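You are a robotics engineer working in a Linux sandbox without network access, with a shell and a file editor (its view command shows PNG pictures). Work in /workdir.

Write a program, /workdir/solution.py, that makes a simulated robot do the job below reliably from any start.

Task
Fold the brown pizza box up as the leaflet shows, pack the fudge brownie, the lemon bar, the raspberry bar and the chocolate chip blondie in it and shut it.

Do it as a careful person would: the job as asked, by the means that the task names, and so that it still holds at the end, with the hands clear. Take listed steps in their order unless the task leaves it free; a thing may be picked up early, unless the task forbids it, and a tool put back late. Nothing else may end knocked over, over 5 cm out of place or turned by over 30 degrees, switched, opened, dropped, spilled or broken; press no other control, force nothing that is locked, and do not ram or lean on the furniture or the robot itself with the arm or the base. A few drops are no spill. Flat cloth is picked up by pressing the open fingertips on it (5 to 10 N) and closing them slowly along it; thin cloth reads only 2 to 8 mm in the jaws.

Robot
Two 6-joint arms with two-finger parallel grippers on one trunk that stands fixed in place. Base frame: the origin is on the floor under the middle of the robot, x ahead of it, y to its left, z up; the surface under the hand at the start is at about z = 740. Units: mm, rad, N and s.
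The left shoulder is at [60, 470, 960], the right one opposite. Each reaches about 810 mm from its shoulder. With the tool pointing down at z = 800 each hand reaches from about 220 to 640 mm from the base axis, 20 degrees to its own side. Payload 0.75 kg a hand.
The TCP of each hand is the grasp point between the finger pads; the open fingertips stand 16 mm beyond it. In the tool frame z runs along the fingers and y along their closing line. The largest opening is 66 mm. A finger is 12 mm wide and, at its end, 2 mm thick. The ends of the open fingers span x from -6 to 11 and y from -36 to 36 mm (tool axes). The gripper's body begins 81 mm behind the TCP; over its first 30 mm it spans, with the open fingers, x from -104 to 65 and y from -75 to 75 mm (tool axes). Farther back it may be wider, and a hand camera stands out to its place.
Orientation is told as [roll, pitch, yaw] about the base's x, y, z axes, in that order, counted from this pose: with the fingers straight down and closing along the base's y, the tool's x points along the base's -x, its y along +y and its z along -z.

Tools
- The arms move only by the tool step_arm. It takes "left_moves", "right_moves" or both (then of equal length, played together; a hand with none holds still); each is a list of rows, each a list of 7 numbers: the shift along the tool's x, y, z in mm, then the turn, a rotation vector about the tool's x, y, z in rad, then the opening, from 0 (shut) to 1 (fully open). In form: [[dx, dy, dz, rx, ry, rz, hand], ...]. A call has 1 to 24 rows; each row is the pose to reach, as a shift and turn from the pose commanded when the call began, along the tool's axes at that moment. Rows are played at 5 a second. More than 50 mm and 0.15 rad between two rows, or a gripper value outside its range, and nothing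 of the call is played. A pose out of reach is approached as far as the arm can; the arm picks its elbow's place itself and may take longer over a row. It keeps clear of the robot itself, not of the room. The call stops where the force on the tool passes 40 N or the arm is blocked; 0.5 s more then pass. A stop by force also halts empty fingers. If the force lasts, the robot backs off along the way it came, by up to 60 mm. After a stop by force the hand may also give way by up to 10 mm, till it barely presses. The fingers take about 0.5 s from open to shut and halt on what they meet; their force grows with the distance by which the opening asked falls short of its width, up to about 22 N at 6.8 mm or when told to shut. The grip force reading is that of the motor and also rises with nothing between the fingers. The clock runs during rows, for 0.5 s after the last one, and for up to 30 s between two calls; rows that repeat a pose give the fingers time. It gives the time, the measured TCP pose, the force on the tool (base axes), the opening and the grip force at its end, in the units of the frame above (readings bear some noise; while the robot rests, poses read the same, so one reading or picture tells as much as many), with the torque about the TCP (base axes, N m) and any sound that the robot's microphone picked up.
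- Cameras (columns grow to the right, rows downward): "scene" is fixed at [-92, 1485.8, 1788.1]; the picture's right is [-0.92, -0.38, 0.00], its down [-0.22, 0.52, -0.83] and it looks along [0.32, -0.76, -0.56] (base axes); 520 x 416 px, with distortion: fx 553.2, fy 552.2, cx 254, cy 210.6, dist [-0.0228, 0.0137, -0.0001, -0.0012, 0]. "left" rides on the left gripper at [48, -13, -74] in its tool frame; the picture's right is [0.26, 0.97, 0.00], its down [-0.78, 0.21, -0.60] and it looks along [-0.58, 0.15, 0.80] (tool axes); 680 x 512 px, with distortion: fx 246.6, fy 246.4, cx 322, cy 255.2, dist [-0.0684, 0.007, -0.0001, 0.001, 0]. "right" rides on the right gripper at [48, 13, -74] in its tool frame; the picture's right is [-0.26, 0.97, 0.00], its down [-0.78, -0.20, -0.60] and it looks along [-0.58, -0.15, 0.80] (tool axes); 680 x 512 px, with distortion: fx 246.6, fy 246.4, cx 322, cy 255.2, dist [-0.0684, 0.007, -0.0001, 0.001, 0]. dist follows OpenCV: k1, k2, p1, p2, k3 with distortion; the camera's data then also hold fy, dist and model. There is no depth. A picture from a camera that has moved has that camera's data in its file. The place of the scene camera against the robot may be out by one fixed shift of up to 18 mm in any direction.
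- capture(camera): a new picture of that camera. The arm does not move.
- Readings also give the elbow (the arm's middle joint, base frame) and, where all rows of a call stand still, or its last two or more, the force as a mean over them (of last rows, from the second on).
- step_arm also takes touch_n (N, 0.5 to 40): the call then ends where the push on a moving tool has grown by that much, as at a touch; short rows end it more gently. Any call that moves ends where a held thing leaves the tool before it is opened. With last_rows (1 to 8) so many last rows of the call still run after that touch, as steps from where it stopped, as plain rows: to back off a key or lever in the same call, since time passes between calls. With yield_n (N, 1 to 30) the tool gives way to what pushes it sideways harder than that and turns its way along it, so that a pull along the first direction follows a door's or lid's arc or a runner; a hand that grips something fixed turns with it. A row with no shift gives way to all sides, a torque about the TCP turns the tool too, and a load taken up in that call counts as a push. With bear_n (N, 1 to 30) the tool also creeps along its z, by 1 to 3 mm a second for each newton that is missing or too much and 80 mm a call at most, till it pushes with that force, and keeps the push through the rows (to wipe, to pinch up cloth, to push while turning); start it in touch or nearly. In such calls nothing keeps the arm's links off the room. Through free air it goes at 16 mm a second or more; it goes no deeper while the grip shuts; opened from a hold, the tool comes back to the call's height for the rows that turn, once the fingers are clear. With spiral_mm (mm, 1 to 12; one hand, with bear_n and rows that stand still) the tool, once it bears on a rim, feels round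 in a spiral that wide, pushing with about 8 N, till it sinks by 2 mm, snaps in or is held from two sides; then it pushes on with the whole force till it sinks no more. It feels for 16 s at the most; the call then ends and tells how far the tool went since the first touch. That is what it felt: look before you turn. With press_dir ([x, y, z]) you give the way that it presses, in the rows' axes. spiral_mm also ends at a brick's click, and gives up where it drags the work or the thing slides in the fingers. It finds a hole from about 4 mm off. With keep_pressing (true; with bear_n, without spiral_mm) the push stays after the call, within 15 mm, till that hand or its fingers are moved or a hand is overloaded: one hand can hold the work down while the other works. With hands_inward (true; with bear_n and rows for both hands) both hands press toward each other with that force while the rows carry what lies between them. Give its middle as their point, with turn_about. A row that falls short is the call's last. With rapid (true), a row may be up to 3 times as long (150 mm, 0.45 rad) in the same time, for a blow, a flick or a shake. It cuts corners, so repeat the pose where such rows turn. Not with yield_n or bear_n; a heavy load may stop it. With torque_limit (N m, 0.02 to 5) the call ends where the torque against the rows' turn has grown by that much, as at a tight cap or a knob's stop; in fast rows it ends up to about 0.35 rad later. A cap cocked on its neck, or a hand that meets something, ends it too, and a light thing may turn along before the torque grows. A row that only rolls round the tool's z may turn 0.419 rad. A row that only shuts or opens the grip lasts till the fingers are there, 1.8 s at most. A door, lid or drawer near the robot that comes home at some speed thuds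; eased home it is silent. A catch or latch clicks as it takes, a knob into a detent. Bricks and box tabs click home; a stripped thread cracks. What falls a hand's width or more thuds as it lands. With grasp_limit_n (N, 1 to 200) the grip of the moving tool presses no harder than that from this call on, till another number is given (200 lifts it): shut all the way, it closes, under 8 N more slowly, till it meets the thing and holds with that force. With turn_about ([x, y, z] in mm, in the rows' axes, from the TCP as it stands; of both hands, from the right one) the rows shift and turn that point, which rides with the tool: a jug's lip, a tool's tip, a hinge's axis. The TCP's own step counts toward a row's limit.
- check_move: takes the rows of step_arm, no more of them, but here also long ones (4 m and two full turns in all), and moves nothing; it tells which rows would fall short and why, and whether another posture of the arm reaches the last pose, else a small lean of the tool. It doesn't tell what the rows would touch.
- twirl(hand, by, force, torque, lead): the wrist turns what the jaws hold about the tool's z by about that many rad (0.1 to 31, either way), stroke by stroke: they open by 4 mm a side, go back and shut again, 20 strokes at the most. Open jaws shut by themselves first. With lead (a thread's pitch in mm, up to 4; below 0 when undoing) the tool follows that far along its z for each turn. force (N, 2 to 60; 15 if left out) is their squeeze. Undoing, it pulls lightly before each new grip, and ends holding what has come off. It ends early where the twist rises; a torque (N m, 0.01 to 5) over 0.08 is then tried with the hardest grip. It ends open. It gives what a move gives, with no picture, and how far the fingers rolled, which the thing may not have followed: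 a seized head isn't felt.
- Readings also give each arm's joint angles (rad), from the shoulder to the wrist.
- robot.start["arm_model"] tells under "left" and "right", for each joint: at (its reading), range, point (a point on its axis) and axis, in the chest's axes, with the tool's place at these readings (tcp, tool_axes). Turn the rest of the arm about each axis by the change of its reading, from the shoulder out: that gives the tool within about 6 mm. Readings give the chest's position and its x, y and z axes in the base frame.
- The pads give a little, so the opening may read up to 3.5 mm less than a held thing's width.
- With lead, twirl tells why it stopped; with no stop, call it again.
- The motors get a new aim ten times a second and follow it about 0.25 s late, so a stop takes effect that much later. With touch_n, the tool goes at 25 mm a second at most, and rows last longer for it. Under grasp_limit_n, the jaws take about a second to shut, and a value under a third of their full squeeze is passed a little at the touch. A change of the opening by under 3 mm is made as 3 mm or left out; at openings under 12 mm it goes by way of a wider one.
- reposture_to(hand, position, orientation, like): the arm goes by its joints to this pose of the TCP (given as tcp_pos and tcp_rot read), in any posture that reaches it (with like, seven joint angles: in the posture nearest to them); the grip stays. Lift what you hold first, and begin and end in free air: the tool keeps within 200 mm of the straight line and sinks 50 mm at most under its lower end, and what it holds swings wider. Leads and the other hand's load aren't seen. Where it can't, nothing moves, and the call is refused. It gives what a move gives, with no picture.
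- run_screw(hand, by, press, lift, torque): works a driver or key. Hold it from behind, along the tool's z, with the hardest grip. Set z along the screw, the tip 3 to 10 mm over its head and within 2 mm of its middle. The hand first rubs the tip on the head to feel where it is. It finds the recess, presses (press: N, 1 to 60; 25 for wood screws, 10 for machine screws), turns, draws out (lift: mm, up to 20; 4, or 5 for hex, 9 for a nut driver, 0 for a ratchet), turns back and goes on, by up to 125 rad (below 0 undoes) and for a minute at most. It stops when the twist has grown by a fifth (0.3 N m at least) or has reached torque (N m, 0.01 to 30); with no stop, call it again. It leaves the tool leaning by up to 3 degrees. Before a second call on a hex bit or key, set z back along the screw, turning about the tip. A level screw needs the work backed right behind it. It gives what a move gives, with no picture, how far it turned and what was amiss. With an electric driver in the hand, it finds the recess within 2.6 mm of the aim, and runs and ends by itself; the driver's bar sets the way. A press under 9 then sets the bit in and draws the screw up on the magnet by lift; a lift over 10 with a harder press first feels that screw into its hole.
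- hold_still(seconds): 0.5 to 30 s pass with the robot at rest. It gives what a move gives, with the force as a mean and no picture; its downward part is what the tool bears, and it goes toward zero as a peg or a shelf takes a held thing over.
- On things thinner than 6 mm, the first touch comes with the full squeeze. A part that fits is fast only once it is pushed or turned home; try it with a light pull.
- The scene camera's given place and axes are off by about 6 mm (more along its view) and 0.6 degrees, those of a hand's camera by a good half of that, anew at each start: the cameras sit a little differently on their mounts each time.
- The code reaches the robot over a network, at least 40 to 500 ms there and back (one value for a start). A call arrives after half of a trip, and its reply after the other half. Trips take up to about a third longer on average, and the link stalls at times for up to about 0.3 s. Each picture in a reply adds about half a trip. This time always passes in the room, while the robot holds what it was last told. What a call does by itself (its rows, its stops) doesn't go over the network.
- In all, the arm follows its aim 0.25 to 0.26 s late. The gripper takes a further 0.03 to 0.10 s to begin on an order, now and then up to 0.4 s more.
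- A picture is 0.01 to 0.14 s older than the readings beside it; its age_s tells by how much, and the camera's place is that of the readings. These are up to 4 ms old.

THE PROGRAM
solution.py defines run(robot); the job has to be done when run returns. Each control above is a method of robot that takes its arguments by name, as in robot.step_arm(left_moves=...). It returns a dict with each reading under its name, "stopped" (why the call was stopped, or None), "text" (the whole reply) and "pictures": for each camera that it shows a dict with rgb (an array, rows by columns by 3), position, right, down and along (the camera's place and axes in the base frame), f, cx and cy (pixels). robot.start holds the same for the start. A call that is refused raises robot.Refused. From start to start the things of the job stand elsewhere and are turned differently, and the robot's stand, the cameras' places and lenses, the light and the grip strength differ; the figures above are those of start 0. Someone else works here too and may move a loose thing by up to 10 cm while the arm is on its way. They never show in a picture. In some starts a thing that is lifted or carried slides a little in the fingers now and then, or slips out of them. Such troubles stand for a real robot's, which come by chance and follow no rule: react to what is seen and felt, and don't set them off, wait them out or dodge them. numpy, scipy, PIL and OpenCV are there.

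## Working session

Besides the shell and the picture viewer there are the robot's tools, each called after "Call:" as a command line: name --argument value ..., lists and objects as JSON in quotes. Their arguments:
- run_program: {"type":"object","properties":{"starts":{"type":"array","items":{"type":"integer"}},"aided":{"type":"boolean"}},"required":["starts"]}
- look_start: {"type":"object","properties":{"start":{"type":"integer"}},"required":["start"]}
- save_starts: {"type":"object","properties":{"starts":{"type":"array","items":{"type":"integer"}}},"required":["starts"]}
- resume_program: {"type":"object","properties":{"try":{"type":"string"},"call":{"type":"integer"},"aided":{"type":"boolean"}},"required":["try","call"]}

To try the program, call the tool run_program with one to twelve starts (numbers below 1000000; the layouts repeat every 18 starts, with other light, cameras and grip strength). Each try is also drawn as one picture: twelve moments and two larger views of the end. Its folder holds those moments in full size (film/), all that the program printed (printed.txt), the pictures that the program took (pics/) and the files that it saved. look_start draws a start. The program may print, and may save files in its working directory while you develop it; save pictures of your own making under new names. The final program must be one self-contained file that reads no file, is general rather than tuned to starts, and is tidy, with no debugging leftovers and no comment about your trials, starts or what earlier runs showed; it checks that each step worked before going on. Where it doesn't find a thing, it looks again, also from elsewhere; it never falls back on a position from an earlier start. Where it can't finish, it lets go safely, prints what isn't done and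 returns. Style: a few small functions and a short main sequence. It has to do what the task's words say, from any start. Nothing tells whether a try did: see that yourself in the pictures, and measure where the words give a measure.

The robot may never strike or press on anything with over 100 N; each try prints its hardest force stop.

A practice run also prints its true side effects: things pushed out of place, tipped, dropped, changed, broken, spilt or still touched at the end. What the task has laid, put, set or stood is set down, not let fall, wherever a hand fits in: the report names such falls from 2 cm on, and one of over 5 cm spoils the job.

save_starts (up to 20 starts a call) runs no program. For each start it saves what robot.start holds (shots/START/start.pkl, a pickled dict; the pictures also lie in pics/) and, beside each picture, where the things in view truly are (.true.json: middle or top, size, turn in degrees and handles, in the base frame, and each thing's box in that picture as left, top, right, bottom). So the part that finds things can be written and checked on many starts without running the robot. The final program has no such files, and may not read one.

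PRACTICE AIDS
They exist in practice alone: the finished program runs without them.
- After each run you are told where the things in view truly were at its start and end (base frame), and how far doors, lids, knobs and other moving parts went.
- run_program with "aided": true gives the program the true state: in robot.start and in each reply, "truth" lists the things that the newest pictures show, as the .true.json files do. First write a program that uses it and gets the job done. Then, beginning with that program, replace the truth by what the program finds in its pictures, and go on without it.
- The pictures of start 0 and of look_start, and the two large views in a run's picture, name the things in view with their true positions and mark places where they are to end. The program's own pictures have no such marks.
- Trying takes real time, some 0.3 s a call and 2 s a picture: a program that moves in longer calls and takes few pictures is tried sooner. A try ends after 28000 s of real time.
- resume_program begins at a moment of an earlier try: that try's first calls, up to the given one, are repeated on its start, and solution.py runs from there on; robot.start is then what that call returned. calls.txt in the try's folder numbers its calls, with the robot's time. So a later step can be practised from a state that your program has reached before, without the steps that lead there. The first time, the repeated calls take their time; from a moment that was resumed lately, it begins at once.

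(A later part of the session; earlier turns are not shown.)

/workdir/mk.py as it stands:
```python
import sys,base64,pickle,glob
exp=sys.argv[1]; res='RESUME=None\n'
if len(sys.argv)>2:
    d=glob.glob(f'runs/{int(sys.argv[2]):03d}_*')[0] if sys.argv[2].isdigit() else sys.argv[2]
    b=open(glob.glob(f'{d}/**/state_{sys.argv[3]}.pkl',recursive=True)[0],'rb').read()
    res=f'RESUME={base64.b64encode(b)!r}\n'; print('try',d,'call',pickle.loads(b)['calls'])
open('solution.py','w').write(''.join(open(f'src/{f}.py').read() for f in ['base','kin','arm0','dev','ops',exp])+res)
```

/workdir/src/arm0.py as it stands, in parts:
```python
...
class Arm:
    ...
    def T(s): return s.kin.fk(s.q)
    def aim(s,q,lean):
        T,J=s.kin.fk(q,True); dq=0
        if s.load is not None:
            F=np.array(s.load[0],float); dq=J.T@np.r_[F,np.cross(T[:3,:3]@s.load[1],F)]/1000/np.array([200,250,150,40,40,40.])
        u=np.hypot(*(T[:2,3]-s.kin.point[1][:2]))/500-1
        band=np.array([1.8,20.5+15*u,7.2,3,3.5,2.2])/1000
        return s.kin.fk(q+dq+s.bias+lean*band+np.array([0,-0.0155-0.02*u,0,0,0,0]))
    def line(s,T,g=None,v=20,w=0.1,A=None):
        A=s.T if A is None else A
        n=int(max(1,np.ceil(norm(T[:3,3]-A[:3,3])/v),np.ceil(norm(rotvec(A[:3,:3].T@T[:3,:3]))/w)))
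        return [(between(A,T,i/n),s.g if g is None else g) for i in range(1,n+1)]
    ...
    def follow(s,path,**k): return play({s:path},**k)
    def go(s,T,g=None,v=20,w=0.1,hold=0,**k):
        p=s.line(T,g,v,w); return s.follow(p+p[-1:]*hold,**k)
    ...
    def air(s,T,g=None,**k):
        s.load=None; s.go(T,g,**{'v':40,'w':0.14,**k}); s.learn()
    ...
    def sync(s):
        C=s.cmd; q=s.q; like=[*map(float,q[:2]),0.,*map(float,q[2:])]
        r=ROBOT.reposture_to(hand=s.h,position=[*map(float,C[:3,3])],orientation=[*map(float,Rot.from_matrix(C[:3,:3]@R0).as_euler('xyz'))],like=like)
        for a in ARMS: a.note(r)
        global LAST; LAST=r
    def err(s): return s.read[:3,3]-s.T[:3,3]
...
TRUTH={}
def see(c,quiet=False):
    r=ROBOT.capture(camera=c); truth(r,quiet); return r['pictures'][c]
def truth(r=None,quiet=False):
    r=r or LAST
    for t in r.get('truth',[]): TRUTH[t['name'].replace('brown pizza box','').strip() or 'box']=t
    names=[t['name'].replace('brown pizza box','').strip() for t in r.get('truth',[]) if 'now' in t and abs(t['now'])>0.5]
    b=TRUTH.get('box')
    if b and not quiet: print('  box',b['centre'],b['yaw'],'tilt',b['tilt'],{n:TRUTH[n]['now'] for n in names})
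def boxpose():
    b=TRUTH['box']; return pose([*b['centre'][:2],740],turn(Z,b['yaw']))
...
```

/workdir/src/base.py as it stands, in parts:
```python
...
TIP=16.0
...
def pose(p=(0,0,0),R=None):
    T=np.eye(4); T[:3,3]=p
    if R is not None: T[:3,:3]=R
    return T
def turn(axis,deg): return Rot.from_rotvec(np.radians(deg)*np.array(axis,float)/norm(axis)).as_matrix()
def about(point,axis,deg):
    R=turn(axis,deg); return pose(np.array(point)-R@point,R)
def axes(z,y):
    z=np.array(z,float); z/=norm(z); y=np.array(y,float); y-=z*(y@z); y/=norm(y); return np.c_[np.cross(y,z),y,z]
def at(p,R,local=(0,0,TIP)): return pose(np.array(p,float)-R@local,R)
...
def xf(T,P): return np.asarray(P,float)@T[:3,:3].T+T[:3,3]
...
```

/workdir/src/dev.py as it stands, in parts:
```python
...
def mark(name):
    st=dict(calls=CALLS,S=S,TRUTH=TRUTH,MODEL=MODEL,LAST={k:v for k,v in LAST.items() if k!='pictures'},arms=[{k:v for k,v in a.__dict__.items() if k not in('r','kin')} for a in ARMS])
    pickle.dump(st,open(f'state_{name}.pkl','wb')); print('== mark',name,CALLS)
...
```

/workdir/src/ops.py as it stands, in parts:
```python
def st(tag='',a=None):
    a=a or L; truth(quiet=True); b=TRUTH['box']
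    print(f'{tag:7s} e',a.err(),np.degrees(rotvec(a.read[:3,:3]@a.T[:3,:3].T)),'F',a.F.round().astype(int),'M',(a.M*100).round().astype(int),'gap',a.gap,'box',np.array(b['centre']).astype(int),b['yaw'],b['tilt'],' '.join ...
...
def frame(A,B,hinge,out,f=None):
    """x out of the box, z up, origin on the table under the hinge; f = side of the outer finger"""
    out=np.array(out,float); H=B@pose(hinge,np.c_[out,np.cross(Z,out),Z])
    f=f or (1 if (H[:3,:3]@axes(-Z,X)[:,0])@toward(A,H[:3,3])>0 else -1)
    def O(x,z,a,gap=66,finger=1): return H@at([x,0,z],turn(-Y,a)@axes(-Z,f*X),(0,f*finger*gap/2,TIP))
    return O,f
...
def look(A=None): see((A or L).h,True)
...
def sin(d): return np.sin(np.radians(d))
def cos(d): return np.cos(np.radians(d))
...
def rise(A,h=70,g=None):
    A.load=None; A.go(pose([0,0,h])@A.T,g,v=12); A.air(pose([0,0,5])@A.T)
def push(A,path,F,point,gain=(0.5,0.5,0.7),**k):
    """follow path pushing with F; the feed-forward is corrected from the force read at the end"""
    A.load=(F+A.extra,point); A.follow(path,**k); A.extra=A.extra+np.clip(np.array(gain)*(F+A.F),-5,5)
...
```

```bash
cd /workdir; cat > src/kin.py <<'EOF'
JOINTS = [0, 1, 3, 4, 5, 6]
class Kin:
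    def __init__(s, m, chest):
        s.axis = np.array(m['axis'])[JOINTS]; s.axis /= np.linalg.norm(s.axis, axis=1)[:, None]
        s.point = np.array(m['point'])[JOINTS] + chest
        s.at = np.array(m['at'])[JOINTS]; s.range = np.array(m['range'])[JOINTS]
        u, _, vt = np.linalg.svd(np.array(m['tool_axes']).T)
        s.home = pose(np.array(m['tcp']) + chest, u @ vt)
    def links(s, q):
        Rs = Rot.from_rotvec(s.axis * (q - s.at)[:, None]).as_matrix()
        R = np.eye(3); t = np.zeros(3); A = []; P = []
        for a, p, Ri in zip(s.axis, s.point, Rs):
            A.append(R @ a); P.append(R @ p + t)
            t = t + R @ (p - Ri @ p); R = R @ Ri
        return pose(t, R) @ s.home, np.array(A), np.array(P)
    def fk(s, q, jac=False):
        T, A, P = s.links(q)
        return (T, np.vstack([np.cross(A, T[:3, 3] - P).T, A.T])) if jac else T
    def weight(s, q):
        T, A, P = s.links(q)
        masses = [(P[2], 2), (P[4], 5), (T[:3, 3] - 120 * T[:3, 2], 6)]
        return sum((A * np.cross(p - P, -Z)).sum(1) * (np.arange(6) < n) for p, n in masses) * 9.81e-3
    def torque(s, q, F, point):
        T, A, P = s.links(q)
        return (A * np.cross(xf(T, point) - P, F)).sum(1) / 1000
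    def ik(s, T, q):
        q = np.array(q, float); W = np.array([1, 1, 1, 200, 200, 200.])
        for _ in range(40):
            C, J = s.fk(q, True)
            e = W * np.r_[T[:3, 3] - C[:3, 3], Rot.from_matrix(T[:3, :3] @ C[:3, :3].T).as_rotvec()]
            if np.linalg.norm(e) < 0.02: break
            J = J * W[:, None]
            dq = np.linalg.solve(J.T @ J + 4 * np.eye(6), J.T @ e)
            q = np.clip(q + dq * min(1, 0.4 / np.abs(dq).max()), *s.range.T)
        return q, np.linalg.norm(e)
EOF
python - <<'EOF'
s=open('/workdir/src/arm0.py').read()
a=s.index("    def aim(s,q,lean):"); b=s.index("    def line(")
s=s[:a]+'''    def aim(s,q,lean):
        g=s.kin.weight(q); tau=s.kin.torque(q,*s.load) if s.load is not None else 0
        lead=np.array([0,11,0,0,0,0])-np.array([0,2.7,0,0,0,0])*g+np.array([5,5.6,3,11,7,30])*tau+lean*(np.array([2.2,7,4.5,3,3.5,2.5])+np.array([0,1.05,0.7,0,0,0])*np.abs(g-tau))
        return s.kin.fk(q+s.bias+lead/1000)
'''+s[b:]
open('/workdir/src/arm0.py','w').write(s)
EOF
cat > src/e5.py <<'EOF'
def land(A,O,f,ax,x,g,N):
    a=-4.5
    A.air(O(x,70,a,g),g=g/66); A.sync(); A.air(O(x,20,a,g)); A.air(O(x,6,a,g),v=5)
    A.go(O(x,-1,a,g),v=4); A.extra=np.zeros(3); z=-0.5; log=[]
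    push(A,[(O(x,z,a,g),g/66)]*2,-0.6*N*Z,(0,f*20,TIP),(0,0,0.7)); log.append(A.F.round())
    for i in range(14):
        a+=0.4
        push(A,[(O(x,z,a,g),g/66)]*2,-N*Z,(0,0,TIP),(0,0,0.7)); share=-(A.M@ax)/(0.033*A.F[2]); log.append(A.F.round())
        if share>0.2 and A.F[2]>0.8*N: break
    print(*log)
    return a,z+g*sin(-a)
def wiggle(A,B,name,hinge,out,W,N=22,G=9,amp=18,f=None,da=0,n=8):
    O,f=frame(A,B,hinge,out,f); o=B[:3,:3]@out; ax=np.cross(o,Z); b=min(66-W-3,12); g=min(66,W+b+3)
    def rep(t):
        truth(quiet=True); Bn=boxpose(); H=inv(Bn@pose(hinge,np.c_[out,np.cross(Z,out),Z])); T=H@A.read; ar=np.degrees(np.arctan2(T[0,2],-T[2,2])); to=xf(T,(0,f*A.gap/2,TIP)); th=TRUTH[name]['now']; ti=xf(T,(0,-f*A.gap/2,TIP))
        print(f'{t:6s} a {ar:5.1f} th {th:5.1f} outer {to} inner {ti} gap {A.gap} Fin {A.F@o:5.1f} Fs {A.F@ax:5.1f} Fz {A.F[2]:5.1f} share {-(A.M@ax)/(0.033*A.F[2]):.2f} box',Bn[:2,3],TRUTH['box']['yaw'])
    print('>>',name,N,G,amp)
    a,z=land(A,O,f,ax,g-b,g,N); a+=da
    push(A,[(O(-b,z,a,g,-1),0.15)]*7,-N*Z,(0,0,TIP),(0,0,0.7),grasp_limit_n=G); rep('shut')
    c=O(-b,z,a,0)@[0,0,TIP,1]; ph=0
    for i in range(n):
        p2=amp*(-1)**i
        push(A,[(about(c[:3],Z,u)@O(-b,z,a,A.gap,-1),0.15) for u in np.linspace(ph,p2,7)[1:]],-N*Z,(0,-25*f,TIP),(0,0,0.7)); ph=p2; rep(f'tw{p2}')
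        if A.gap<W-8: break
    rise(A,70,min(1,(A.gap+12)/66)); st('free',A)
def main():
    R.air(at([330,-300,1000],axes(-Z,Y)))
    for name,h,o,W,k in [('left side',[-91.4,0,0],-X,53,dict(G=9)),('right side',[91.4,60,0],X,53,dict(G=12)),('left lid wing',[-85.6,240,0],-X,45,dict(G=12,da=-0.6))]:
        O,f=frame(L,boxpose(),h,o); L.air(O(10,90,0,0),g=1); look()
        try: wiggle(L,boxpose(),name,h,np.array(o),W,**k)
        except RuntimeError as e: print(e); L.q=L.qr.copy(); rise(L,70,1)
EOF
python mk.py e5
```

```text
(no output)
```

Call:
run_program --starts '[0]' --aided true

```text
start 0: the program ran to its end; ended at 107 s after 68 calls; force stops 2, the hardest at 47 N; side effects: none; picture: runs/043_start0/film.png
truly, at the start (base frame, mm): brown pizza box middle [458.0, 199.0, 741.0], turned 17.0 degrees; fudge brownie middle [595.0, -283.0, 754.0], turned 74.0 degrees; brown pizza box inside top [457.0, 201.0, 743.0], turned 17.0 degrees; lemon bar middle [619.0, -213.0, 754.0], turned 72.0 degrees; raspberry bar middle [491.0, -247.0, 754.0], turned 70.0 degrees; chocolate chip blondie middle [515.0, -177.0, 754.0], turned 68.0 degrees; brown pizza box left front ear middle [380.0, 48.0, 741.0], turned to -0.0 degrees (shut 90.0, open 0.0); brown pizza box left side middle [345.0, 165.0, 741.0], turned to 0.0 degrees (shut 90.0, open 0.0); brown pizza box front wall middle [493.0, 81.0, 741.0], turned to -0.0 degrees (shut 90.0, open 0.0); brown pizza box left back ear middle [309.0, 282.0, 741.0], turned to 0.0 degrees (shut 90.0, open 0.0); brown pizza box wall top middle [502.0, 52.0, 741.0], turned to -0.0 degrees (shut 90.0, open 0.0); brown pizza box inner wall middle [510.0, 24.0, 741.0], turned to -0.0 degrees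 (shut 90.0, open 0.0); air vent middle [360.0, -395.0, 751.0], turned -90.0 degrees; bottle collar middle [450.0, -395.0, 752.0], turned -90.0 degrees; small baking sheet middle [555.0, -230.0, 746.0], turned 71.0 degrees; brown pizza box back wall middle [422.0, 317.0, 741.0], turned to -0.0 degrees (shut 90.0, open 0.0)
truly, at the end (base frame, mm): brown pizza box middle [452.0, 180.0, 742.0], turned 8.0 degrees; fudge brownie middle [595.0, -283.0, 754.0], turned 74.0 degrees; brown pizza box inside top [451.0, 182.0, 743.0], turned 8.0 degrees; lemon bar middle [619.0, -213.0, 754.0], turned 72.0 degrees; raspberry bar middle [491.0, -247.0, 754.0], turned 70.0 degrees; chocolate chip blondie middle [515.0, -177.0, 754.0], turned 68.0 degrees; brown pizza box left lid wing middle [310.0, 407.0, 742.0], turned to 0.0 degrees (shut 90.0, open 0.0); brown pizza box lid middle [417.0, 419.0, 741.0], turned to 0.0 degrees (shut 90.0, open 0.0); brown pizza box left back ear middle [317.0, 285.0, 742.0], turned to 0.1 degrees (shut 90.0, open 0.0); brown pizza box lid flap middle [401.0, 531.0, 742.0], turned to 0.1 degrees (shut 90.0, open 0.0); brown pizza box back wall middle [434.0, 302.0, 742.0], turned to -0.0 degrees (shut 90.0, open 0.0); baby shoe middle [316.0, 630.0, 761.0], turned -96.0 degrees; brown pizza box right lid wing middle [523.0, 438.0, 742.0], turned to 0.0 degrees (shut 90.0, open 0.0); brown pizza box left side middle [335.0, 163.0, 742.0], turned to 0.0 degrees (shut 90.0, open 0.0); brown pizza box right back ear middle [551.0, 318.0, 742.0], turned to 0.1 degrees (shut 90.0, open 0.0); air vent middle [360.0, -395.0, 751.0], turned -90.0 degrees
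truly, parts that move: brown pizza box left front ear turns from 90 (shut) to 0 (open) degrees: -0 at the start, -0 to -0 on the way, 0 at the end; brown pizza box left side turns from 90 (shut) to 0 (open) degrees: 0 at the start, 0 to 0.3 on the way, 0 at the end; brown pizza box front wall turns from 90 (shut) to 0 (open) degrees: -0 at the start, -0 to 0.3 on the way, 0 at the end; brown pizza box left back ear turns from 90 (shut) to 0 (open) degrees: 0 at the start, 0 to 0.1 on the way, 0.1 at the end; brown pizza box wall top turns from 90 (shut) to 0 (open) degrees: -0 at the start, -0 to -0 on the way, 0 at the end; brown pizza box inner wall turns from 90 (shut) to 0 (open) degrees: -0 at the start, -0 to -0 on the way, -0 at the end; brown pizza box back wall turns from 90 (shut) to 0 (open) degrees: -0 at the start, -0.1 to -0 on the way, -0 at the end; brown pizza box right side turns from 90 (shut) to 0 (open) degrees: 0 at the start, 0 to 0.2 on the way, 0 at the end
.] [ 4. -1. 21.] [ 5. -1. 22.] [ 8. -1. 22.]
shut   a  -2.7 th   0.1 outer [52.8  1.  -0.3] inner [-9.   0.8  2.6] gap 61.9 Fin   1.0 Fs  -0.3 Fz  21.8 share 0.88 box [479. 201.] 15.0
tw18   a  -2.3 th   0.0 outer [54.  13.1  0.2] inner [-7.5  1.   2.8] gap 62.7 Fin   8.2 Fs   2.0 Fz  20.9 share 0.97 box [483. 196.] 19.0
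tw-18  a  -2.7 th   0.1 outer [ 53.4 -12.5  -0.4] inner [-4.   1.5  2.6] gap 59.1 Fin  -6.6 Fs  -5.7 Fz  25.6 share 0.13 box [471. 203.] 13.0
tw18   a  -2.1 th   0.2 outer [53.  11.1  0.8] inner [-1.8  1.2  2.8] gap 55.8 Fin   6.7 Fs   2.4 Fz  19.7 share 0.90 box [482. 195.] 20.0
tw-18  a  -2.9 th   0.0 outer [ 53.6 -10.6  -0.3] inner [1.5 1.5 2.6] gap 53.5 Fin  -5.3 Fs  -6.2 Fz  24.5 share 0.74 box [464. 203.] 12.0
tw18   a  -1.9 th   0.0 outer [54.5 12.8  1. ] inner [5.4 0.7 2.8] gap 50.6 Fin   6.4 Fs   1.3 Fz  22.8 share 0.67 box [470. 197.] 17.0
tw-18  a  -2.4 th  -0.0 outer [ 54.  -12.1   0.6] inner [10.  -0.3  2.6] gap 45.6 Fin  -2.5 Fs  -3.5 Fz  22.3 share 0.50 box [461. 201.] 14.0
tw18   a  -2.1 th  -0.0 outer [54.4 13.6  1.2] inner [12.5  1.5  2.8] gap 43.7 Fin   8.6 Fs   2.0 Fz  18.5 share 0.65 box [460. 197.] 15.0
free    e [ 0.  0. -0.] [0. 0. 0.] F [ 0  0 -3] M [ -4 -10   2] gap 55.7 box [454 194 742] 16.0 0 
>> left lid wing 22 12 18
[-4.  1. 28.] [-4.  2. 26.] [-4.  2. 22.] [-5.  2. 23.] [-5.  2. 22.] [-8.  2. 20.]
   ! ['stopped in row 4 (left hand): the force on the tool passed its limit at 47 N (the readings are from after the stop); the commanded pose is now the measured one']
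shut   a  -3.2 th   0.0 outer [45.7  0.3  0.3] inner [-11.5   0.2   3.5] gap 57.3 Fin   0.3 Fs   0.5 Fz   0.1 share 29.54 box [455. 194.] 16.0
tw18   a  -2.8 th   0.1 outer [43.7 12.1 -0.2] inner [-1.9 -0.7  2.4] gap 47.4 Fin   3.6 Fs   7.6 Fz  23.2 share 0.78 box [458. 194.] 16.0
   ! ['stopped in row 3 (left hand): the force on the tool passed its limit at 43 N (the readings are from after the stop); the commanded pose is now the measured one']
tw-18  a  -2.4 th   0.6 outer [52.2 11.4  0.3] inner [-2.6 -2.2  2.7] gap 56.5 Fin   1.3 Fs   1.8 Fz   0.7 share 3.33 box [458. 193.] 15.0
tw18   a  -2.8 th   0.0 outer [47.1 12.9  0.1] inner [9.1 0.5 2.3] gap 40.1 Fin   6.1 Fs   7.3 Fz  28.3 share 0.58 box [459. 191.] 14.0
tw-18  a  -2.8 th   0.0 outer [46.6 -5.6  0.9] inner [11.8  0.3  2.6] gap 35.3 Fin   3.7 Fs  -4.3 Fz  17.8 share 0.23 box [450. 181.] 9.0
free    e [ 0.  0. -0.] [ 0. -0.  0.] F [ 0  0 -3] M [-2 -9 -3] gap 47.2 box [452 180 742] 8.0 0
```

```bash
cd /workdir; head -16 $(ls -d runs/* | tail -1)/printed.txt; sed -n 1,80p $(ls -d runs/* | tail -1)/calls.txt | cut -c1-200 | tail -14
```

```text
  box [458.0, 199.0, 741.0] 17.0 tilt 0 {}
>> left side 22 9 18
[-4.  4. 18.] [-2.  3. 22.] [-2.  4. 23.] [-1.  3. 22.] [-1.  2. 20.] [-4.  5. 23.] [-5.  4. 23.]
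shut   a  -2.2 th   0.1 outer [52.6 -0.6 -0.3] inner [-9.7 -0.8  2.1] gap 62.3 Fin   1.9 Fs   3.7 Fz  23.2 share 0.97 box [458. 199.] 17.0
tw18   a  -2.0 th   0.1 outer [53.  14.  -0.6] inner [-8.8 -1.5  1.8] gap 63.8 Fin   3.8 Fs   6.1 Fz  20.8 share 1.01 box [459. 200.] 18.0
tw-18  a  -1.4 th   0.3 outer [ 54.8 -14.3   0.6] inner [-2.9  0.2  2.2] gap 59.5 Fin   3.1 Fs  -2.1 Fz  20.2 share 0.89 box [462. 199.] 16.0
tw18   a  -2.0 th   0.0 outer [52.2 15.  -0.3] inner [-5.1 -0.6  1.9] gap 59.4 Fin   2.9 Fs   5.0 Fz  22.0 share 0.81 box [462. 200.] 17.0
tw-18  a  -1.7 th   0.3 outer [ 54.1 -11.3   0.6] inner [0.6 1.2 2.3] gap 54.9 Fin   3.6 Fs  -2.6 Fz  22.1 share 0.82 box [465. 199.] 15.0
tw18   a  -1.9 th   0.0 outer [52.1 15.5 -0.2] inner [0.3 0.4 1.8] gap 54.0 Fin   3.9 Fs   7.9 Fz  24.2 share 0.74 box [466. 200.] 16.0
tw-18  a  -1.4 th   0.0 outer [ 54.  -10.9   0.9] inner [5.7 0.9 2.2] gap 49.7 Fin   3.5 Fs  -2.0 Fz  21.6 share 0.68 box [469. 199.] 15.0
tw18   a  -2.1 th  -0.0 outer [52.7 15.6  0.3] inner [5.6 1.5 2.1] gap 49.2 Fin   3.2 Fs   4.9 Fz  23.0 share 0.58 box [471. 202.] 16.0
tw-18  a  -1.5 th  -0.0 outer [54.7 -9.1  0.9] inner [10.7  1.7  2.3] gap 45.4 Fin   4.0 Fs  -0.5 Fz  20.4 share 0.48 box [474. 201.] 15.0
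free    e [ 0. -0. -0.] [0. 0. 0.] F [-1  0 -3] M [-8 -6  0] gap 57.3 box [479 201 742] 15.0 0 
>> right side 22 12 18
[ 4. -1. 18.] [ 5. -1. 18.] [ 4. -1. 21.] [ 5. -1. 22.] [ 8. -1. 22.]
shut   a  -2.7 th   0.1 outer [52.8  1.  -0.3] inner [-9.   0.8  2.6] gap 61.9 Fin   1.0 Fs  -0.3 Fz  21.8 share 0.88 box [479. 201.] 15.0
55 87.2 s step_arm
56 88.4 s step_arm
57 89.5 s step_arm
58 90.7 s step_arm
59 91.9 s step_arm
60 93.0 s step_arm
61 94.2 s step_arm
62 95.6 s step_arm
63 98.1 s step_arm
64 99.4 s step_arm
65 102.3 s step_arm
66 104.2 s step_arm
67 106.2 s step_arm
68 107.2 s step_arm
```

```bash
cd /workdir
python - <<'EOF'
s=open('/workdir/src/e5.py').read()
s=s[:s.index('def wiggle')]+'''
def pinch3(A,B,name,hinge,out,W,N=22,G=7,drag=0.5,pre=6,f=None,steps=(3,6,9,12,16,20,25,30,40),wait=0):
    O,f=frame(A,B,hinge,out,f); o=B[:3,:3]@out; ax=np.cross(o,Z); b=min(66-W-3,12); g=min(66,W+b+3)
    def rep(t):
        truth(quiet=True); Bn=boxpose(); H=inv(Bn@pose(hinge,np.c_[out,np.cross(Z,out),Z])); T=H@A.read; ar=np.degrees(np.arctan2(T[0,2],-T[2,2])); to=xf(T,(0,f*A.gap/2,TIP)); th=TRUTH[name]['now']; ti=xf(T,(0,-f*A.gap/2,TIP))
        print(f'{t:5s} a {ar:5.1f} th {th:5.1f} ov {1.35+W*sin(th)+1.35*cos(th)-to[2]:4.1f} in {ti[0]:.0f} {ti[2]:.1f} gap {A.gap} Fin {A.F@o:4.1f} Fz {A.F[2]:4.1f} box',Bn[:2,3].astype(int),TRUTH['box']['yaw'])
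    print('>>',name,N,G,drag,pre)
    a,z=land(A,O,f,ax,g-b,g,N)
    push(A,[(A.T,0.15)]*7,-N*Z,(0,0,TIP),(0,0,0.7),grasp_limit_n=G); rep('shut')
    x=xf(inv(B@pose(hinge,np.c_[out,np.cross(Z,out),Z]))@A.T,(0,-f*A.gap/2,TIP))[0]
    for a2 in (a,)+tuple(steps):
        t=np.linspace(0,1,4)[1:]; d=A.gap; dx=drag*(a2-a) if a2!=a else pre
        push(A,[(O(x-dx*u,z,a+(a2-a)*u,d,-1),0.15) for u in t],-N*Z-0.3*N*o,(0,-30*f,TIP),(0,0,0.7)); rep(f'{a2:.0f}'); a=a2; x-=dx
        if A.gap<W-8: break
    for i in range(wait): ROBOT.hold_still(seconds=30)
    if wait: push(A,[(A.T,0.15)],-N*Z-0.3*N*o,(0,-30*f,TIP),(0,0,0.7)); rep('held')
    rise(A,70,min(1,(A.gap+12)/66)); truth(quiet=True); print('rest',TRUTH[name]['now'])
def main():
    R.air(at([330,-300,1000],axes(-Z,Y)))
    for name,h,o,W,k in [('left side',[-91.4,0,0],-X,53,dict(steps=(3,6,10),wait=4)),('right side',[91.4,40,0],X,53,dict()),('left lid wing',[-85.6,240,0],-X,45,dict()),('right lid wing',[85.6,240,0],X,45,dict(drag=1))]:
        O,f=frame(L,boxpose(),h,o); L.air(O(10,90,0,0),g=1); look()
        try: pinch3(L,boxpose(),name,h,np.array(o),W,**k)
        except RuntimeError as e: print(e); L.q=L.qr.copy(); rise(L,70,1)
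'''
open('/workdir/src/e5.py','w').write(s.replace("    print(*log)\n",""))
EOF
python mk.py e5
```

```text
(no output)
```

Call:
run_program --starts '[0]' --aided true

```text
start 0: the program ran to its end; ended at 254 s after 95 calls; force stops 0; side effects: none; picture: runs/044_start0/film.png
truly, at the start (base frame, mm): brown pizza box middle [458.0, 199.0, 741.0], turned 17.0 degrees; fudge brownie middle [595.0, -283.0, 754.0], turned 74.0 degrees; brown pizza box inside top [457.0, 201.0, 743.0], turned 17.0 degrees; lemon bar middle [619.0, -213.0, 754.0], turned 72.0 degrees; raspberry bar middle [491.0, -247.0, 754.0], turned 70.0 degrees; chocolate chip blondie middle [515.0, -177.0, 754.0], turned 68.0 degrees; brown pizza box left front ear middle [380.0, 48.0, 741.0], turned to -0.0 degrees (shut 90.0, open 0.0); brown pizza box left side middle [345.0, 165.0, 741.0], turned to 0.0 degrees (shut 90.0, open 0.0); brown pizza box front wall middle [493.0, 81.0, 741.0], turned to -0.0 degrees (shut 90.0, open 0.0); brown pizza box left back ear middle [309.0, 282.0, 741.0], turned to 0.0 degrees (shut 90.0, open 0.0); brown pizza box wall top middle [502.0, 52.0, 741.0], turned to -0.0 degrees (shut 90.0, open 0.0); brown pizza box inner wall middle [510.0, 24.0, 741.0], turned to -0.0 degrees (shut 90.0, open 0.0); air vent middle [360.0, -395.0, 751.0], turned -90.0 degrees; bottle collar middle [450.0, -395.0, 752.0], turned -90.0 degrees; small baking sheet middle [555.0, -230.0, 746.0], turned 71.0 degrees; brown pizza box back wall middle [422.0, 317.0, 741.0], turned to -0.0 degrees (shut 90.0, open 0.0)
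truly, at the end (base frame, mm): brown pizza box middle [445.0, 196.0, 742.0], turned 18.0 degrees; fudge brownie middle [595.0, -283.0, 754.0], turned 74.0 degrees; brown pizza box inside top [444.0, 197.0, 743.0], turned 18.0 degrees; lemon bar middle [619.0, -213.0, 754.0], turned 72.0 degrees; raspberry bar middle [491.0, -247.0, 754.0], turned 70.0 degrees; chocolate chip blondie middle [515.0, -177.0, 754.0], turned 68.0 degrees; brown pizza box right lid wing middle [473.0, 462.0, 745.0], turned to 9.6 degrees (shut 90.0, open 0.0); brown pizza box lid middle [372.0, 426.0, 741.0], turned to 0.0 degrees (shut 90.0, open 0.0); brown pizza box right back ear middle [520.0, 348.0, 742.0], turned to 0.0 degrees (shut 90.0, open 0.0); brown pizza box back wall middle [407.0, 313.0, 741.0], turned to -0.0 degrees (shut 90.0, open 0.0); brown pizza box lid flap middle [337.0, 534.0, 742.0], turned to 0.1 degrees (shut 90.0, open 0.0); brown pizza box left lid wing middle [268.0, 396.0, 742.0], turned to 2.4 degrees (shut 90.0, open 0.0); shoe basket middle [500.0, 675.0, 762.0], turned -90.0 degrees; baby shoe middle [316.0, 630.0, 761.0], turned -96.0 degrees; brown pizza box left back ear middle [295.0, 277.0, 742.0], turned to 0.0 degrees (shut 90.0, open 0.0); brown pizza box right side middle [557.0, 232.0, 742.0], turned to 1.1 degrees (shut 90.0, open 0.0)
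truly, parts that move: brown pizza box left front ear turns from 90 (shut) to 0 (open) degrees: -0 at the start, -0 to -0 on the way, 0 at the end; brown pizza box left side turns from 90 (shut) to 0 (open) degrees: 0 at the start, 0 to 13.9 on the way, 0 at the end; brown pizza box front wall turns from 90 (shut) to 0 (open) degrees: -0 at the start, -0 to 0.1 on the way, 0.1 at the end; brown pizza box left back ear turns from 90 (shut) to 0 (open) degrees: 0 at the start, 0 to 0 on the way, 0 at the end; brown pizza box wall top turns from 90 (shut) to 0 (open) degrees: -0 at the start, -0 to -0 on the way, 0 at the end; brown pizza box inner wall turns from 90 (shut) to 0 (open) degrees: -0 at the start, -0 to -0 on the way, -0 at the end; brown pizza box back wall turns from 90 (shut) to 0 (open) degrees: -0 at the start, -0.1 to -0 on the way, -0 at the end; brown pizza box right side turns from 90 (shut) to 0 (open) degrees: 0 at the start, 0 to 16.9 on the way, 1.1 at the end
gap 62.3 Fin  9.6 Fz 22.0 box [457 199] 17.0
3     a   2.8 th   6.0 ov  2.9 in -9 2.3 gap 61.7 Fin  8.8 Fz 21.7 box [462 200] 17.0
6     a   6.1 th   9.8 ov  2.6 in -10 2.6 gap 61.5 Fin 10.3 Fz 21.9 box [463 201] 17.0
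10    a   9.8 th  13.9 ov  2.4 in -10 2.7 gap 60.9 Fin 10.9 Fz 22.3 box [466 201] 17.0
held  a   9.5 th  13.2 ov  2.1 in -9 2.6 gap 60.5 Fin  4.6 Fz 23.1 box [473 202] 17.0
rest 0.0
>> right side 22 7 0.5 6
shut  a  -2.8 th   0.0 ov  2.9 in -8 2.8 gap 61.4 Fin  5.9 Fz 24.8 box [473 203] 17.0
-3    a  -2.7 th   0.2 ov  2.8 in -8 2.9 gap 60.9 Fin 11.2 Fz 20.0 box [469 202] 17.0
3     a   3.0 th   6.9 ov  3.0 in -8 2.9 gap 60.7 Fin 13.4 Fz 21.6 box [467 202] 17.0
6     a   6.4 th  10.7 ov  3.0 in -8 2.7 gap 60.5 Fin 12.0 Fz 22.6 box [466 202] 17.0
9     a   9.0 th  13.6 ov  2.9 in -8 2.8 gap 60.2 Fin 11.3 Fz 23.8 box [464 202] 17.0
12    a  12.2 th  16.9 ov  2.4 in -8 2.9 gap 60.0 Fin 11.5 Fz 21.4 box [463 201] 17.0
16    a  15.1 th   1.1 ov -7.4 in -7 2.6 gap 32.3 Fin -3.4 Fz 23.1 box [462 201] 17.0
rest 1.1
>> left lid wing 22 7 0.5 6
shut  a  -2.4 th   0.0 ov  2.5 in -12 2.5 gap 55.4 Fin  2.3 Fz 22.5 box [459 200] 17.0
-2    a  -2.1 th   0.3 ov  2.6 in -12 2.3 gap 55.3 Fin 11.9 Fz 23.5 box [462 200] 17.0
3     a   2.7 th   6.3 ov  2.4 in -11 2.6 gap 55.1 Fin  9.8 Fz 19.5 box [467 201] 17.0
6     a   5.5 th   9.8 ov  2.5 in -11 2.5 gap 54.9 Fin 10.4 Fz 20.9 box [467 202] 17.0
9     a   8.6 th  13.5 ov  2.4 in -11 2.6 gap 54.7 Fin 12.0 Fz 24.0 box [469 202] 17.0
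12    a  11.8 th  17.4 ov  2.3 in -12 2.7 gap 54.3 Fin  9.9 Fz 22.4 box [470 202] 17.0
16    a  15.3 th   2.4 ov -6.2 in -7 3.5 gap 27.5 Fin  0.4 Fz  3.6 box [469 204] 17.0
rest 2.4
>> right lid wing 22 7 1 6
shut  a  -2.6 th   0.1 ov  2.9 in -11 2.4 gap 57.0 Fin -0.5 Fz 21.5 box [472 204] 17.0
-2    a  -1.9 th   0.9 ov  2.6 in -10 2.8 gap 56.8 Fin 12.7 Fz 20.8 box [469 204] 17.0
3     a   3.7 th   8.1 ov  2.9 in -11 2.5 gap 56.5 Fin 11.7 Fz 22.7 box [465 203] 17.0
6     a   6.2 th  11.4 ov  2.8 in -11 2.7 gap 56.4 Fin 11.8 Fz 21.4 box [462 202] 17.0
9     a   9.8 th  15.9 ov  2.6 in -11 2.9 gap 56.0 Fin 11.3 Fz 22.9 box [459 201] 17.0
12    a  12.4 th  19.0 ov  2.6 in -10 2.7 gap 55.8 Fin 11.5 Fz 23.2 box [456 200] 17.0
16    a  16.2 th  23.8 ov  2.3 in -11 3.0 gap 55.3 Fin 11.1 Fz 20.5 box [452 199] 17.0
20    a  20.3 th  29.0 ov  2.5 in -11 2.9 gap 54.8 Fin 13.1 Fz 22.8 box [449 197] 17.0
25    a  24.0 th   9.6 ov -2.9 in -11 3.2 gap 24.3 Fin -2.2 Fz 15.0 box [448 197] 17.0
rest 9.6
```

```bash
cd /workdir; head -24 $(ls -d runs/* | tail -1)/printed.txt
```

```text
  box [458.0, 199.0, 741.0] 17.0 tilt 0 {}
>> left side 22 7 0.5 6
shut  a  -2.4 th  -0.0 ov  3.2 in -10 2.1 gap 62.4 Fin  2.4 Fz 25.7 box [457 199] 17.0
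-2    a  -1.7 th   0.8 ov  3.3 in -11 2.0 gap 62.3 Fin  9.6 Fz 22.0 box [457 199] 17.0
3     a   2.8 th   6.0 ov  2.9 in -9 2.3 gap 61.7 Fin  8.8 Fz 21.7 box [462 200] 17.0
6     a   6.1 th   9.8 ov  2.6 in -10 2.6 gap 61.5 Fin 10.3 Fz 21.9 box [463 201] 17.0
10    a   9.8 th  13.9 ov  2.4 in -10 2.7 gap 60.9 Fin 10.9 Fz 22.3 box [466 201] 17.0
held  a   9.5 th  13.2 ov  2.1 in -9 2.6 gap 60.5 Fin  4.6 Fz 23.1 box [473 202] 17.0
rest 0.0
>> right side 22 7 0.5 6
shut  a  -2.8 th   0.0 ov  2.9 in -8 2.8 gap 61.4 Fin  5.9 Fz 24.8 box [473 203] 17.0
-3    a  -2.7 th   0.2 ov  2.8 in -8 2.9 gap 60.9 Fin 11.2 Fz 20.0 box [469 202] 17.0
3     a   3.0 th   6.9 ov  3.0 in -8 2.9 gap 60.7 Fin 13.4 Fz 21.6 box [467 202] 17.0
6     a   6.4 th  10.7 ov  3.0 in -8 2.7 gap 60.5 Fin 12.0 Fz 22.6 box [466 202] 17.0
9     a   9.0 th  13.6 ov  2.9 in -8 2.8 gap 60.2 Fin 11.3 Fz 23.8 box [464 202] 17.0
12    a  12.2 th  16.9 ov  2.4 in -8 2.9 gap 60.0 Fin 11.5 Fz 21.4 box [463 201] 17.0
16    a  15.1 th   1.1 ov -7.4 in -7 2.6 gap 32.3 Fin -3.4 Fz 23.1 box [462 201] 17.0
rest 1.1
>> left lid wing 22 7 0.5 6
shut  a  -2.4 th   0.0 ov  2.5 in -12 2.5 gap 55.4 Fin  2.3 Fz 22.5 box [459 200] 17.0
-2    a  -2.1 th   0.3 ov  2.6 in -12 2.3 gap 55.3 Fin 11.9 Fz 23.5 box [462 200] 17.0
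3     a   2.7 th   6.3 ov  2.4 in -11 2.6 gap 55.1 Fin  9.8 Fz 19.5 box [467 201] 17.0
6     a   5.5 th   9.8 ov  2.5 in -11 2.5 gap 54.9 Fin 10.4 Fz 20.9 box [467 202] 17.0
9     a   8.6 th  13.5 ov  2.4 in -11 2.6 gap 54.7 Fin 12.0 Fz 24.0 box [469 202] 17.0
```

```bash
cd /workdir
cat > src/ops.py <<'EOF'
def st(tag='',a=None):
    a=a or L; truth(quiet=True); b=TRUTH['box']
    print(f'{tag:7s} e',a.err().round().astype(int),'F',a.F.round().astype(int),'gap',a.gap,'box',np.array(b['centre']).astype(int),int(b['yaw']),b['tilt'],' '.join(f"{''.join(w[0] for w in n.split())}={t['now']:.0f}" for n,t in TRUTH.items() if 'now' in t and abs(t['now'])>0.7))
def toward(A,p):
    d=A.kin.point[1]-p; d[2]=0; return d/norm(d)
def frame(A,B,hinge,out,f=None):
    """x out of the box, z up, origin on the table under the hinge; f = side of the outer finger"""
    out=np.array(out,float); H=B@pose(hinge,np.c_[out,np.cross(Z,out),Z])
    f=f or (1 if (H[:3,:3]@axes(-Z,X)[:,0])@toward(A,H[:3,3])>0 else -1)
    def O(x,z,a,gap=66,finger=1): return H@at([x,0,z],turn(-Y,a)@axes(-Z,f*X),(0,f*finger*gap/2,TIP))
    return O,f
def now(n): return TRUTH[n]['now'] if n in TRUTH else 0
def look(A=None): see((A or L).h,True)
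def place(B,x,y,yaw): return pose([x,y,B[2,3]],turn(Z,yaw))
def sin(d): return np.sin(np.radians(d))
def cos(d): return np.cos(np.radians(d))
def tan(d): return np.tan(np.radians(d))
def rise(A,h=70,g=None):
    A.load=None; A.go(pose([0,0,h])@A.T,g,v=12); A.air(pose([0,0,5])@A.T)
def push(A,path,F,point,gain=(0,0,0.7),**k):
    A.load=(F+A.extra,point); A.follow(path,**k); A.extra=A.extra+np.clip(np.array(gain)*(F+A.F),-5,5)
def land(A,O,f,ax,x,g,N):
    a=-4.5
    A.air(O(x,70,a,g),g=g/66); A.sync(); A.air(O(x,20,a,g)); A.air(O(x,6,a,g),v=5)
    A.go(O(x,-1,a,g),v=4); A.extra=np.zeros(3); z=-0.5
    push(A,[(O(x,z,a,g),g/66)]*2,-0.6*N*Z,(0,f*20,TIP))
    for i in range(14):
        a+=0.4
        push(A,[(O(x,z,a,g),g/66)]*2,-N*Z,(0,0,TIP)); share=-(A.M@ax)/(0.033*A.F[2])
        if share>0.2 and A.F[2]>0.8*N: break
    return a,z+g*sin(-a)
def pinch(A,B,name,hinge,out,W,N=22,G=7,f=None,th=0,steps=((0,6),(12,9),(24,9),(36,3),(48,2))):
    O,f=frame(A,B,hinge,out,f); o=B[:3,:3]@out; ax=np.cross(o,Z); w=W*cos(th); b=min(66-w-3,12); g=min(66,w+b+4)
    a,z=land(A,O,f,ax,g-b,g,N)
    push(A,[(A.T,0.15)]*7,-N*Z,(0,0,TIP),grasp_limit_n=G)
    x=xf(inv(B@pose(hinge,np.c_[out,np.cross(Z,out),Z]))@A.T,(0,-f*A.gap/2,TIP))[0]; log=[]
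    for a2,dx in steps:
        a2=a2 or a; t=np.linspace(0,1,8 if a2!=a else 4)[1:]; d=A.gap
        push(A,[(O(x-dx*u,z,a+(a2-a)*u,d,-1),0.15) for u in t],-N*Z-0.3*N*o,(0,-30*f,TIP)); a=a2; x-=dx
        truth(quiet=True); log.append(f'a{a:.0f}:{now(name):.0f},g{A.gap:.0f},F{A.F@o:.0f}/{A.F[2]:.0f}')
        if A.gap<w-14: break
    rise(A,70,min(1,(A.gap+12)/66)); truth(quiet=True); print('  pinch',*log,'rest',now(name))
def clamp(A,B,hinge,out,W,th,f=None,beta=None):
    O,f=frame(A,B,hinge,out,f)
    if beta is None: beta=np.clip(42-th,0,25)
    m=90-beta-th; E=np.array([W*cos(th),1.35+W*sin(th)]); u=np.array([sin(beta),cos(beta)]); n=np.array([cos(beta),-sin(beta)])
    s=min((E[1]-2.5)/cos(beta),26*cos(m)+4); gap=min(66,s*tan(m)+2.7/cos(m)+14); P=E-s*u+7*n
    A.air(O(*(P+70*u),-beta,gap),g=gap/66,grasp_limit_n=200); A.air(O(*(P+(s+8)*u),-beta,gap),v=20); A.air(O(*(P+3*u),-beta,gap),v=8); A.go(O(*P,-beta,gap))
    A.go(A.T,g=0)
    r=W-s-2; A.go(O(r*u[0],1.35+r*u[1],-beta,0),v=4,hold=2); st(f'clamp{s:.0f}',A)
    return r,90-beta
def slide(A,B,B2):
    D=B2@inv(B); T=A.T; A.go(D@T,v=15,w=0.05); st('slide',A); return B2
def swing(A,B,hinge,out,r,a,b,f=None):
    O,f=frame(A,B,hinge,out,f)
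    A.follow([(O(r*cos(u),1.35+r*sin(u),u-90,0),0) for u in np.linspace(a,b,int(abs(b-a)/5)+2)[1:]]); st(f'sw{b}',A)
def dwell(n):
    for i in range(n): ROBOT.hold_still(seconds=30)
def let_go(A,g=0.35):
    A.go(A.T,g=g,hold=1); A.air(A.T@pose([0,0,-60])); st('free',A)
def fold(name,hinge,out,W=53,to=None,to2=None,top=137,wait=2):
    for i in range(8):
        O,f=frame(L,boxpose(),hinge,out); L.air(O(10,90,0,0),g=1)
        look(); th=now(name); B=boxpose()
        if th>18: break
        pinch(L,B,name,hinge,out,W,th=th)
    r,u=clamp(L,B,hinge,out,W,th)
    swing(L,B,hinge,out,r,u,90)
    if to: B=slide(L,B,place(B,*to))
    swing(L,B,hinge,out,r,90,top); dwell(wait); swing(L,B,hinge,out,r,top,90)
    if to2: B=slide(L,B,place(B,*to2))
    let_go(L); look()
EOF
cat > src/e2.py <<'EOF'
def main():
    R.air(at([330,-300,1000],axes(-Z,Y)))
    fold('left side',[-91.4,0,0],-X,to=(410,220,3),to2=(390,230,3),wait=6); mark('l1')
    fold('right side',[91.4,30,0],X,to2=(410,220,0),wait=12); mark('r1')
EOF
python mk.py e2
```

```text
(no output)
```

Call:
run_program --starts '[0]' --aided true

```text
start 0: the program ran to its end; ended at 856 s after 213 calls; force stops 0; side effects: none; picture: runs/045_start0/film.png
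truly, at the start (base frame, mm): brown pizza box middle [458.0, 199.0, 741.0], turned 17.0 degrees; fudge brownie middle [595.0, -283.0, 754.0], turned 74.0 degrees; brown pizza box inside top [457.0, 201.0, 743.0], turned 17.0 degrees; lemon bar middle [619.0, -213.0, 754.0], turned 72.0 degrees; raspberry bar middle [491.0, -247.0, 754.0], turned 70.0 degrees; chocolate chip blondie middle [515.0, -177.0, 754.0], turned 68.0 degrees; brown pizza box left front ear middle [380.0, 48.0, 741.0], turned to -0.0 degrees (shut 90.0, open 0.0); brown pizza box left side middle [345.0, 165.0, 741.0], turned to 0.0 degrees (shut 90.0, open 0.0); brown pizza box front wall middle [493.0, 81.0, 741.0], turned to -0.0 degrees (shut 90.0, open 0.0); brown pizza box left back ear middle [309.0, 282.0, 741.0], turned to 0.0 degrees (shut 90.0, open 0.0); brown pizza box wall top middle [502.0, 52.0, 741.0], turned to -0.0 degrees (shut 90.0, open 0.0); brown pizza box inner wall middle [510.0, 24.0, 741.0], turned to -0.0 degrees (shut 90.0, open 0.0); air vent middle [360.0, -395.0, 751.0], turned -90.0 degrees; bottle collar middle [450.0, -395.0, 752.0], turned -90.0 degrees; small baking sheet middle [555.0, -230.0, 746.0], turned 71.0 degrees; brown pizza box back wall middle [422.0, 317.0, 741.0], turned to -0.0 degrees (shut 90.0, open 0.0)
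truly, at the end (base frame, mm): brown pizza box middle [410.0, 224.0, 742.0], turned 0.0 degrees; fudge brownie middle [595.0, -283.0, 754.0], turned 74.0 degrees; brown pizza box inside top [410.0, 225.0, 743.0], turned 0.0 degrees; lemon bar middle [619.0, -213.0, 754.0], turned 72.0 degrees; raspberry bar middle [491.0, -247.0, 754.0], turned 70.0 degrees; chocolate chip blondie middle [515.0, -177.0, 754.0], turned 68.0 degrees; brown pizza box right side middle [505.0, 224.0, 768.0], turned to 81.5 degrees (shut 90.0, open 0.0); brown pizza box right back ear middle [505.0, 346.0, 768.0], turned to -1.1 degrees (shut 90.0, open 0.0); brown pizza box right front ear middle [506.0, 101.0, 768.0], turned to -1.1 degrees (shut 90.0, open 0.0); brown pizza box back wall middle [409.0, 347.0, 742.0], turned to -0.0 degrees (shut 90.0, open 0.0); brown pizza box front wall middle [410.0, 100.0, 742.0], turned to 0.2 degrees (shut 90.0, open 0.0); brown pizza box left side middle [314.0, 223.0, 768.0], turned to 79.9 degrees (shut 90.0, open 0.0); brown pizza box left back ear middle [313.0, 346.0, 768.0], turned to -1.1 degrees (shut 90.0, open 0.0); brown pizza box wall top middle [410.0, 70.0, 742.0], turned to 0.0 degrees (shut 90.0, open 0.0); brown pizza box right lid wing middle [517.0, 469.0, 742.0], turned to 0.2 degrees (shut 90.0, open 0.0); brown pizza box inner wall middle [410.0, 41.0, 742.0], turned to 0.0 degrees (shut 90.0, open 0.0)
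truly, parts that move: brown pizza box left front ear turns from 90 (shut) to 0 (open) degrees: -0 at the start, -2 to -0 on the way, -1.1 at the end; brown pizza box left side turns from 90 (shut) to 0 (open) degrees: 0 at the start, 0 to 135.9 on the way, 79.9 at the end; brown pizza box front wall turns from 90 (shut) to 0 (open) degrees: -0 at the start, -0 to 0.6 on the way, 0.2 at the end; brown pizza box left back ear turns from 90 (shut) to 0 (open) degrees: 0 at the start, -2.1 to 0 on the way, -1.1 at the end; brown pizza box wall top turns from 90 (shut) to 0 (open) degrees: -0 at the start, -0 to -0 on the way, 0 at the end; brown pizza box inner wall turns from 90 (shut) to 0 (open) degrees: -0 at the start, -0 to -0 on the way, 0 at the end; brown pizza box back wall turns from 90 (shut) to 0 (open) degrees: -0 at the start, -0.8 to 0.1 on the way, -0 at the end; brown pizza box right side turns from 90 (shut) to 0 (open) degrees: 0 at the start, 0 to 136.7 on the way, 81.5 at the end
  box [458.0, 199.0, 741.0] 17.0 tilt 0 {}
  pinch a-2:0,g62,F9/22 a12:15,g60,F9/21 a24:0,g18,F1/10 rest 0.3
  pinch a-2:0,g61,F10/22 a12:16,g59,F12/23 a24:2,g10,F0/8 rest 1.5
  pinch a-2:2,g62,F11/23 a12:17,g61,F11/20 a24:3,g29,F1/10 rest 3.4
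  pinch a-2:4,g62,F10/20 a12:19,g60,F11/22 a24:29,g57,F10/20 a36:11,g12,F-1/8 rest 11.0
  pinch a-2:12,g61,F10/22 a12:29,g58,F11/20 a24:42,g56,F12/22 a36:56,g53,F14/24 a48:67,g51,F10/20 rest 32.1
clamp21 e [ 1 -3  5] F [-2  1 -1] gap 2.3 box [546 228 745] 15 2 ls=75 rs=1 rfe=1
sw90    e [ 1 -2  1] F [-4  3  2] gap 2.3 box [546 229 742] 15 0 ls=86 bw=-1 rs=1
slide   e [ 2 -1 -1] F [ 3 -2 -1] gap 2.3 box [414 221 742] 3 0 ls=87
sw137   e [ 2 -1  1] F [-3  2  4] gap 2.1 box [413 220 741] 3 0 ls=134
sw90    e [ 1 -1 -1] F [ 3 -2  0] gap 2.0 box [411 219 742] 3 0 lfe=-1 ls=90 lbe=-1
slide   e [ 3 -2 -1] F [ 4 -2 -1] gap 2.0 box [394 228 741] 2 0 lfe=-1 ls=89 lbe=-1
free    e [0 0 0] F [ 0  0 -2] gap 23.0 box [393 228 742] 2 0 lfe=-1 ls=81 lbe=-1
== mark l1 127
  pinch a-2:1,g62,F13/22 a12:17,g61,F12/23 a24:2,g22,F0/21 rest 1.7
  pinch a-2:2,g62,F14/25 a12:19,g61,F11/24 a24:4,g10,F0/17 rest 4.1
  pinch a-2:5,g62,F12/23 a12:22,g61,F12/22 a24:33,g58,F8/23 a36:46,g57,F10/21 a48:59,g54,F10/23 rest 25.8
clamp21 e [ 0 -1  0] F [ 6 -2 -1] gap 2.8 box [318 227 742] 1 0 lfe=-1 ls=80 lbe=-1 rs=68
sw90    e [0 0 0] F [ 3 -2  1] gap 2.6 box [318 227 741] 1 0 lfe=-1 ls=80 lbe=-1 rs=84
sw137   e [ 4 -1  1] F [0 1 5] gap 2.1 box [323 223 741] 1 0 lfe=-1 ls=80 lbe=-1 rs=135
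sw90    e [0 0 0] F [-3  2  2] gap 2.0 box [321 229 742] 0 0 lfe=-1 ls=80 lbe=-1 rs=90 rbe=-1 rfe=-1
slide   e [-1  1  0] F [-5  2 -1] gap 2.0 box [409 224 742] 0 0 lfe=-1 ls=80 lbe=-1 rs=89 rbe=-1 rfe=-1
free    e [0 0 0] F [ 0  0 -2] gap 23.0 box [410 224 742] 0 0 lfe=-1 ls=80 lbe=-1 rs=82 rbe=-1 rfe=-1
== mark r1 213
```

```bash
cd /workdir; head -8 $(ls -d runs/* | tail -1)/printed.txt
```

```text
  box [458.0, 199.0, 741.0] 17.0 tilt 0 {}
  pinch a-2:0,g62,F9/22 a12:15,g60,F9/21 a24:0,g18,F1/10 rest 0.3
  pinch a-2:0,g61,F10/22 a12:16,g59,F12/23 a24:2,g10,F0/8 rest 1.5
  pinch a-2:2,g62,F11/23 a12:17,g61,F11/20 a24:3,g29,F1/10 rest 3.4
  pinch a-2:4,g62,F10/20 a12:19,g60,F11/22 a24:29,g57,F10/20 a36:11,g12,F-1/8 rest 11.0
  pinch a-2:12,g61,F10/22 a12:29,g58,F11/20 a24:42,g56,F12/22 a36:56,g53,F14/24 a48:67,g51,F10/20 rest 32.1
clamp21 e [ 1 -3  5] F [-2  1 -1] gap 2.3 box [546 228 745] 15 2 ls=75 rs=1 rfe=1
sw90    e [ 1 -2  1] F [-4  3  2] gap 2.3 box [546 229 742] 15 0 ls=86 bw=-1 rs=1
```

```bash
cd /workdir; for d in runs/04[0-5]* runs/027* runs/032*; do echo $d $(find $d -type f -printf '%TT\n' | sort | sed -n '1p;$p' | cut -c1-8) $(tail -1 $d/calls.txt); done; ls runs/045_start0
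```

```text
runs/040_start0 00:00:00 16:30:17 71 102.1 s step_arm
runs/041_start0 00:00:00 16:34:32 103 173.0 s step_arm
runs/041_start1 00:00:00 16:36:30 142 273.9 s step_arm
runs/041_start10 00:00:00 16:35:05 136 231.8 s step_arm
runs/042_start0 00:00:00 16:44:12 194 334.0 s step_arm
runs/043_start0 00:00:00 16:53:39 68 107.2 s step_arm
runs/044_start0 00:00:00 17:01:05 95 254.3 s step_arm
runs/045_start0 00:00:00 17:23:58 213 855.8 s capture
runs/027_start0 00:00:00 15:34:38 150 222.4 s step_arm
runs/027_start4 00:00:00 15:34:56 150 244.2 s step_arm
runs/032_start0 00:00:00 15:56:03 110 248.7 s step_arm
calls.txt
film
film.png
pics
printed.txt
solution.py
state_l1.pkl
state_r1.pkl
```

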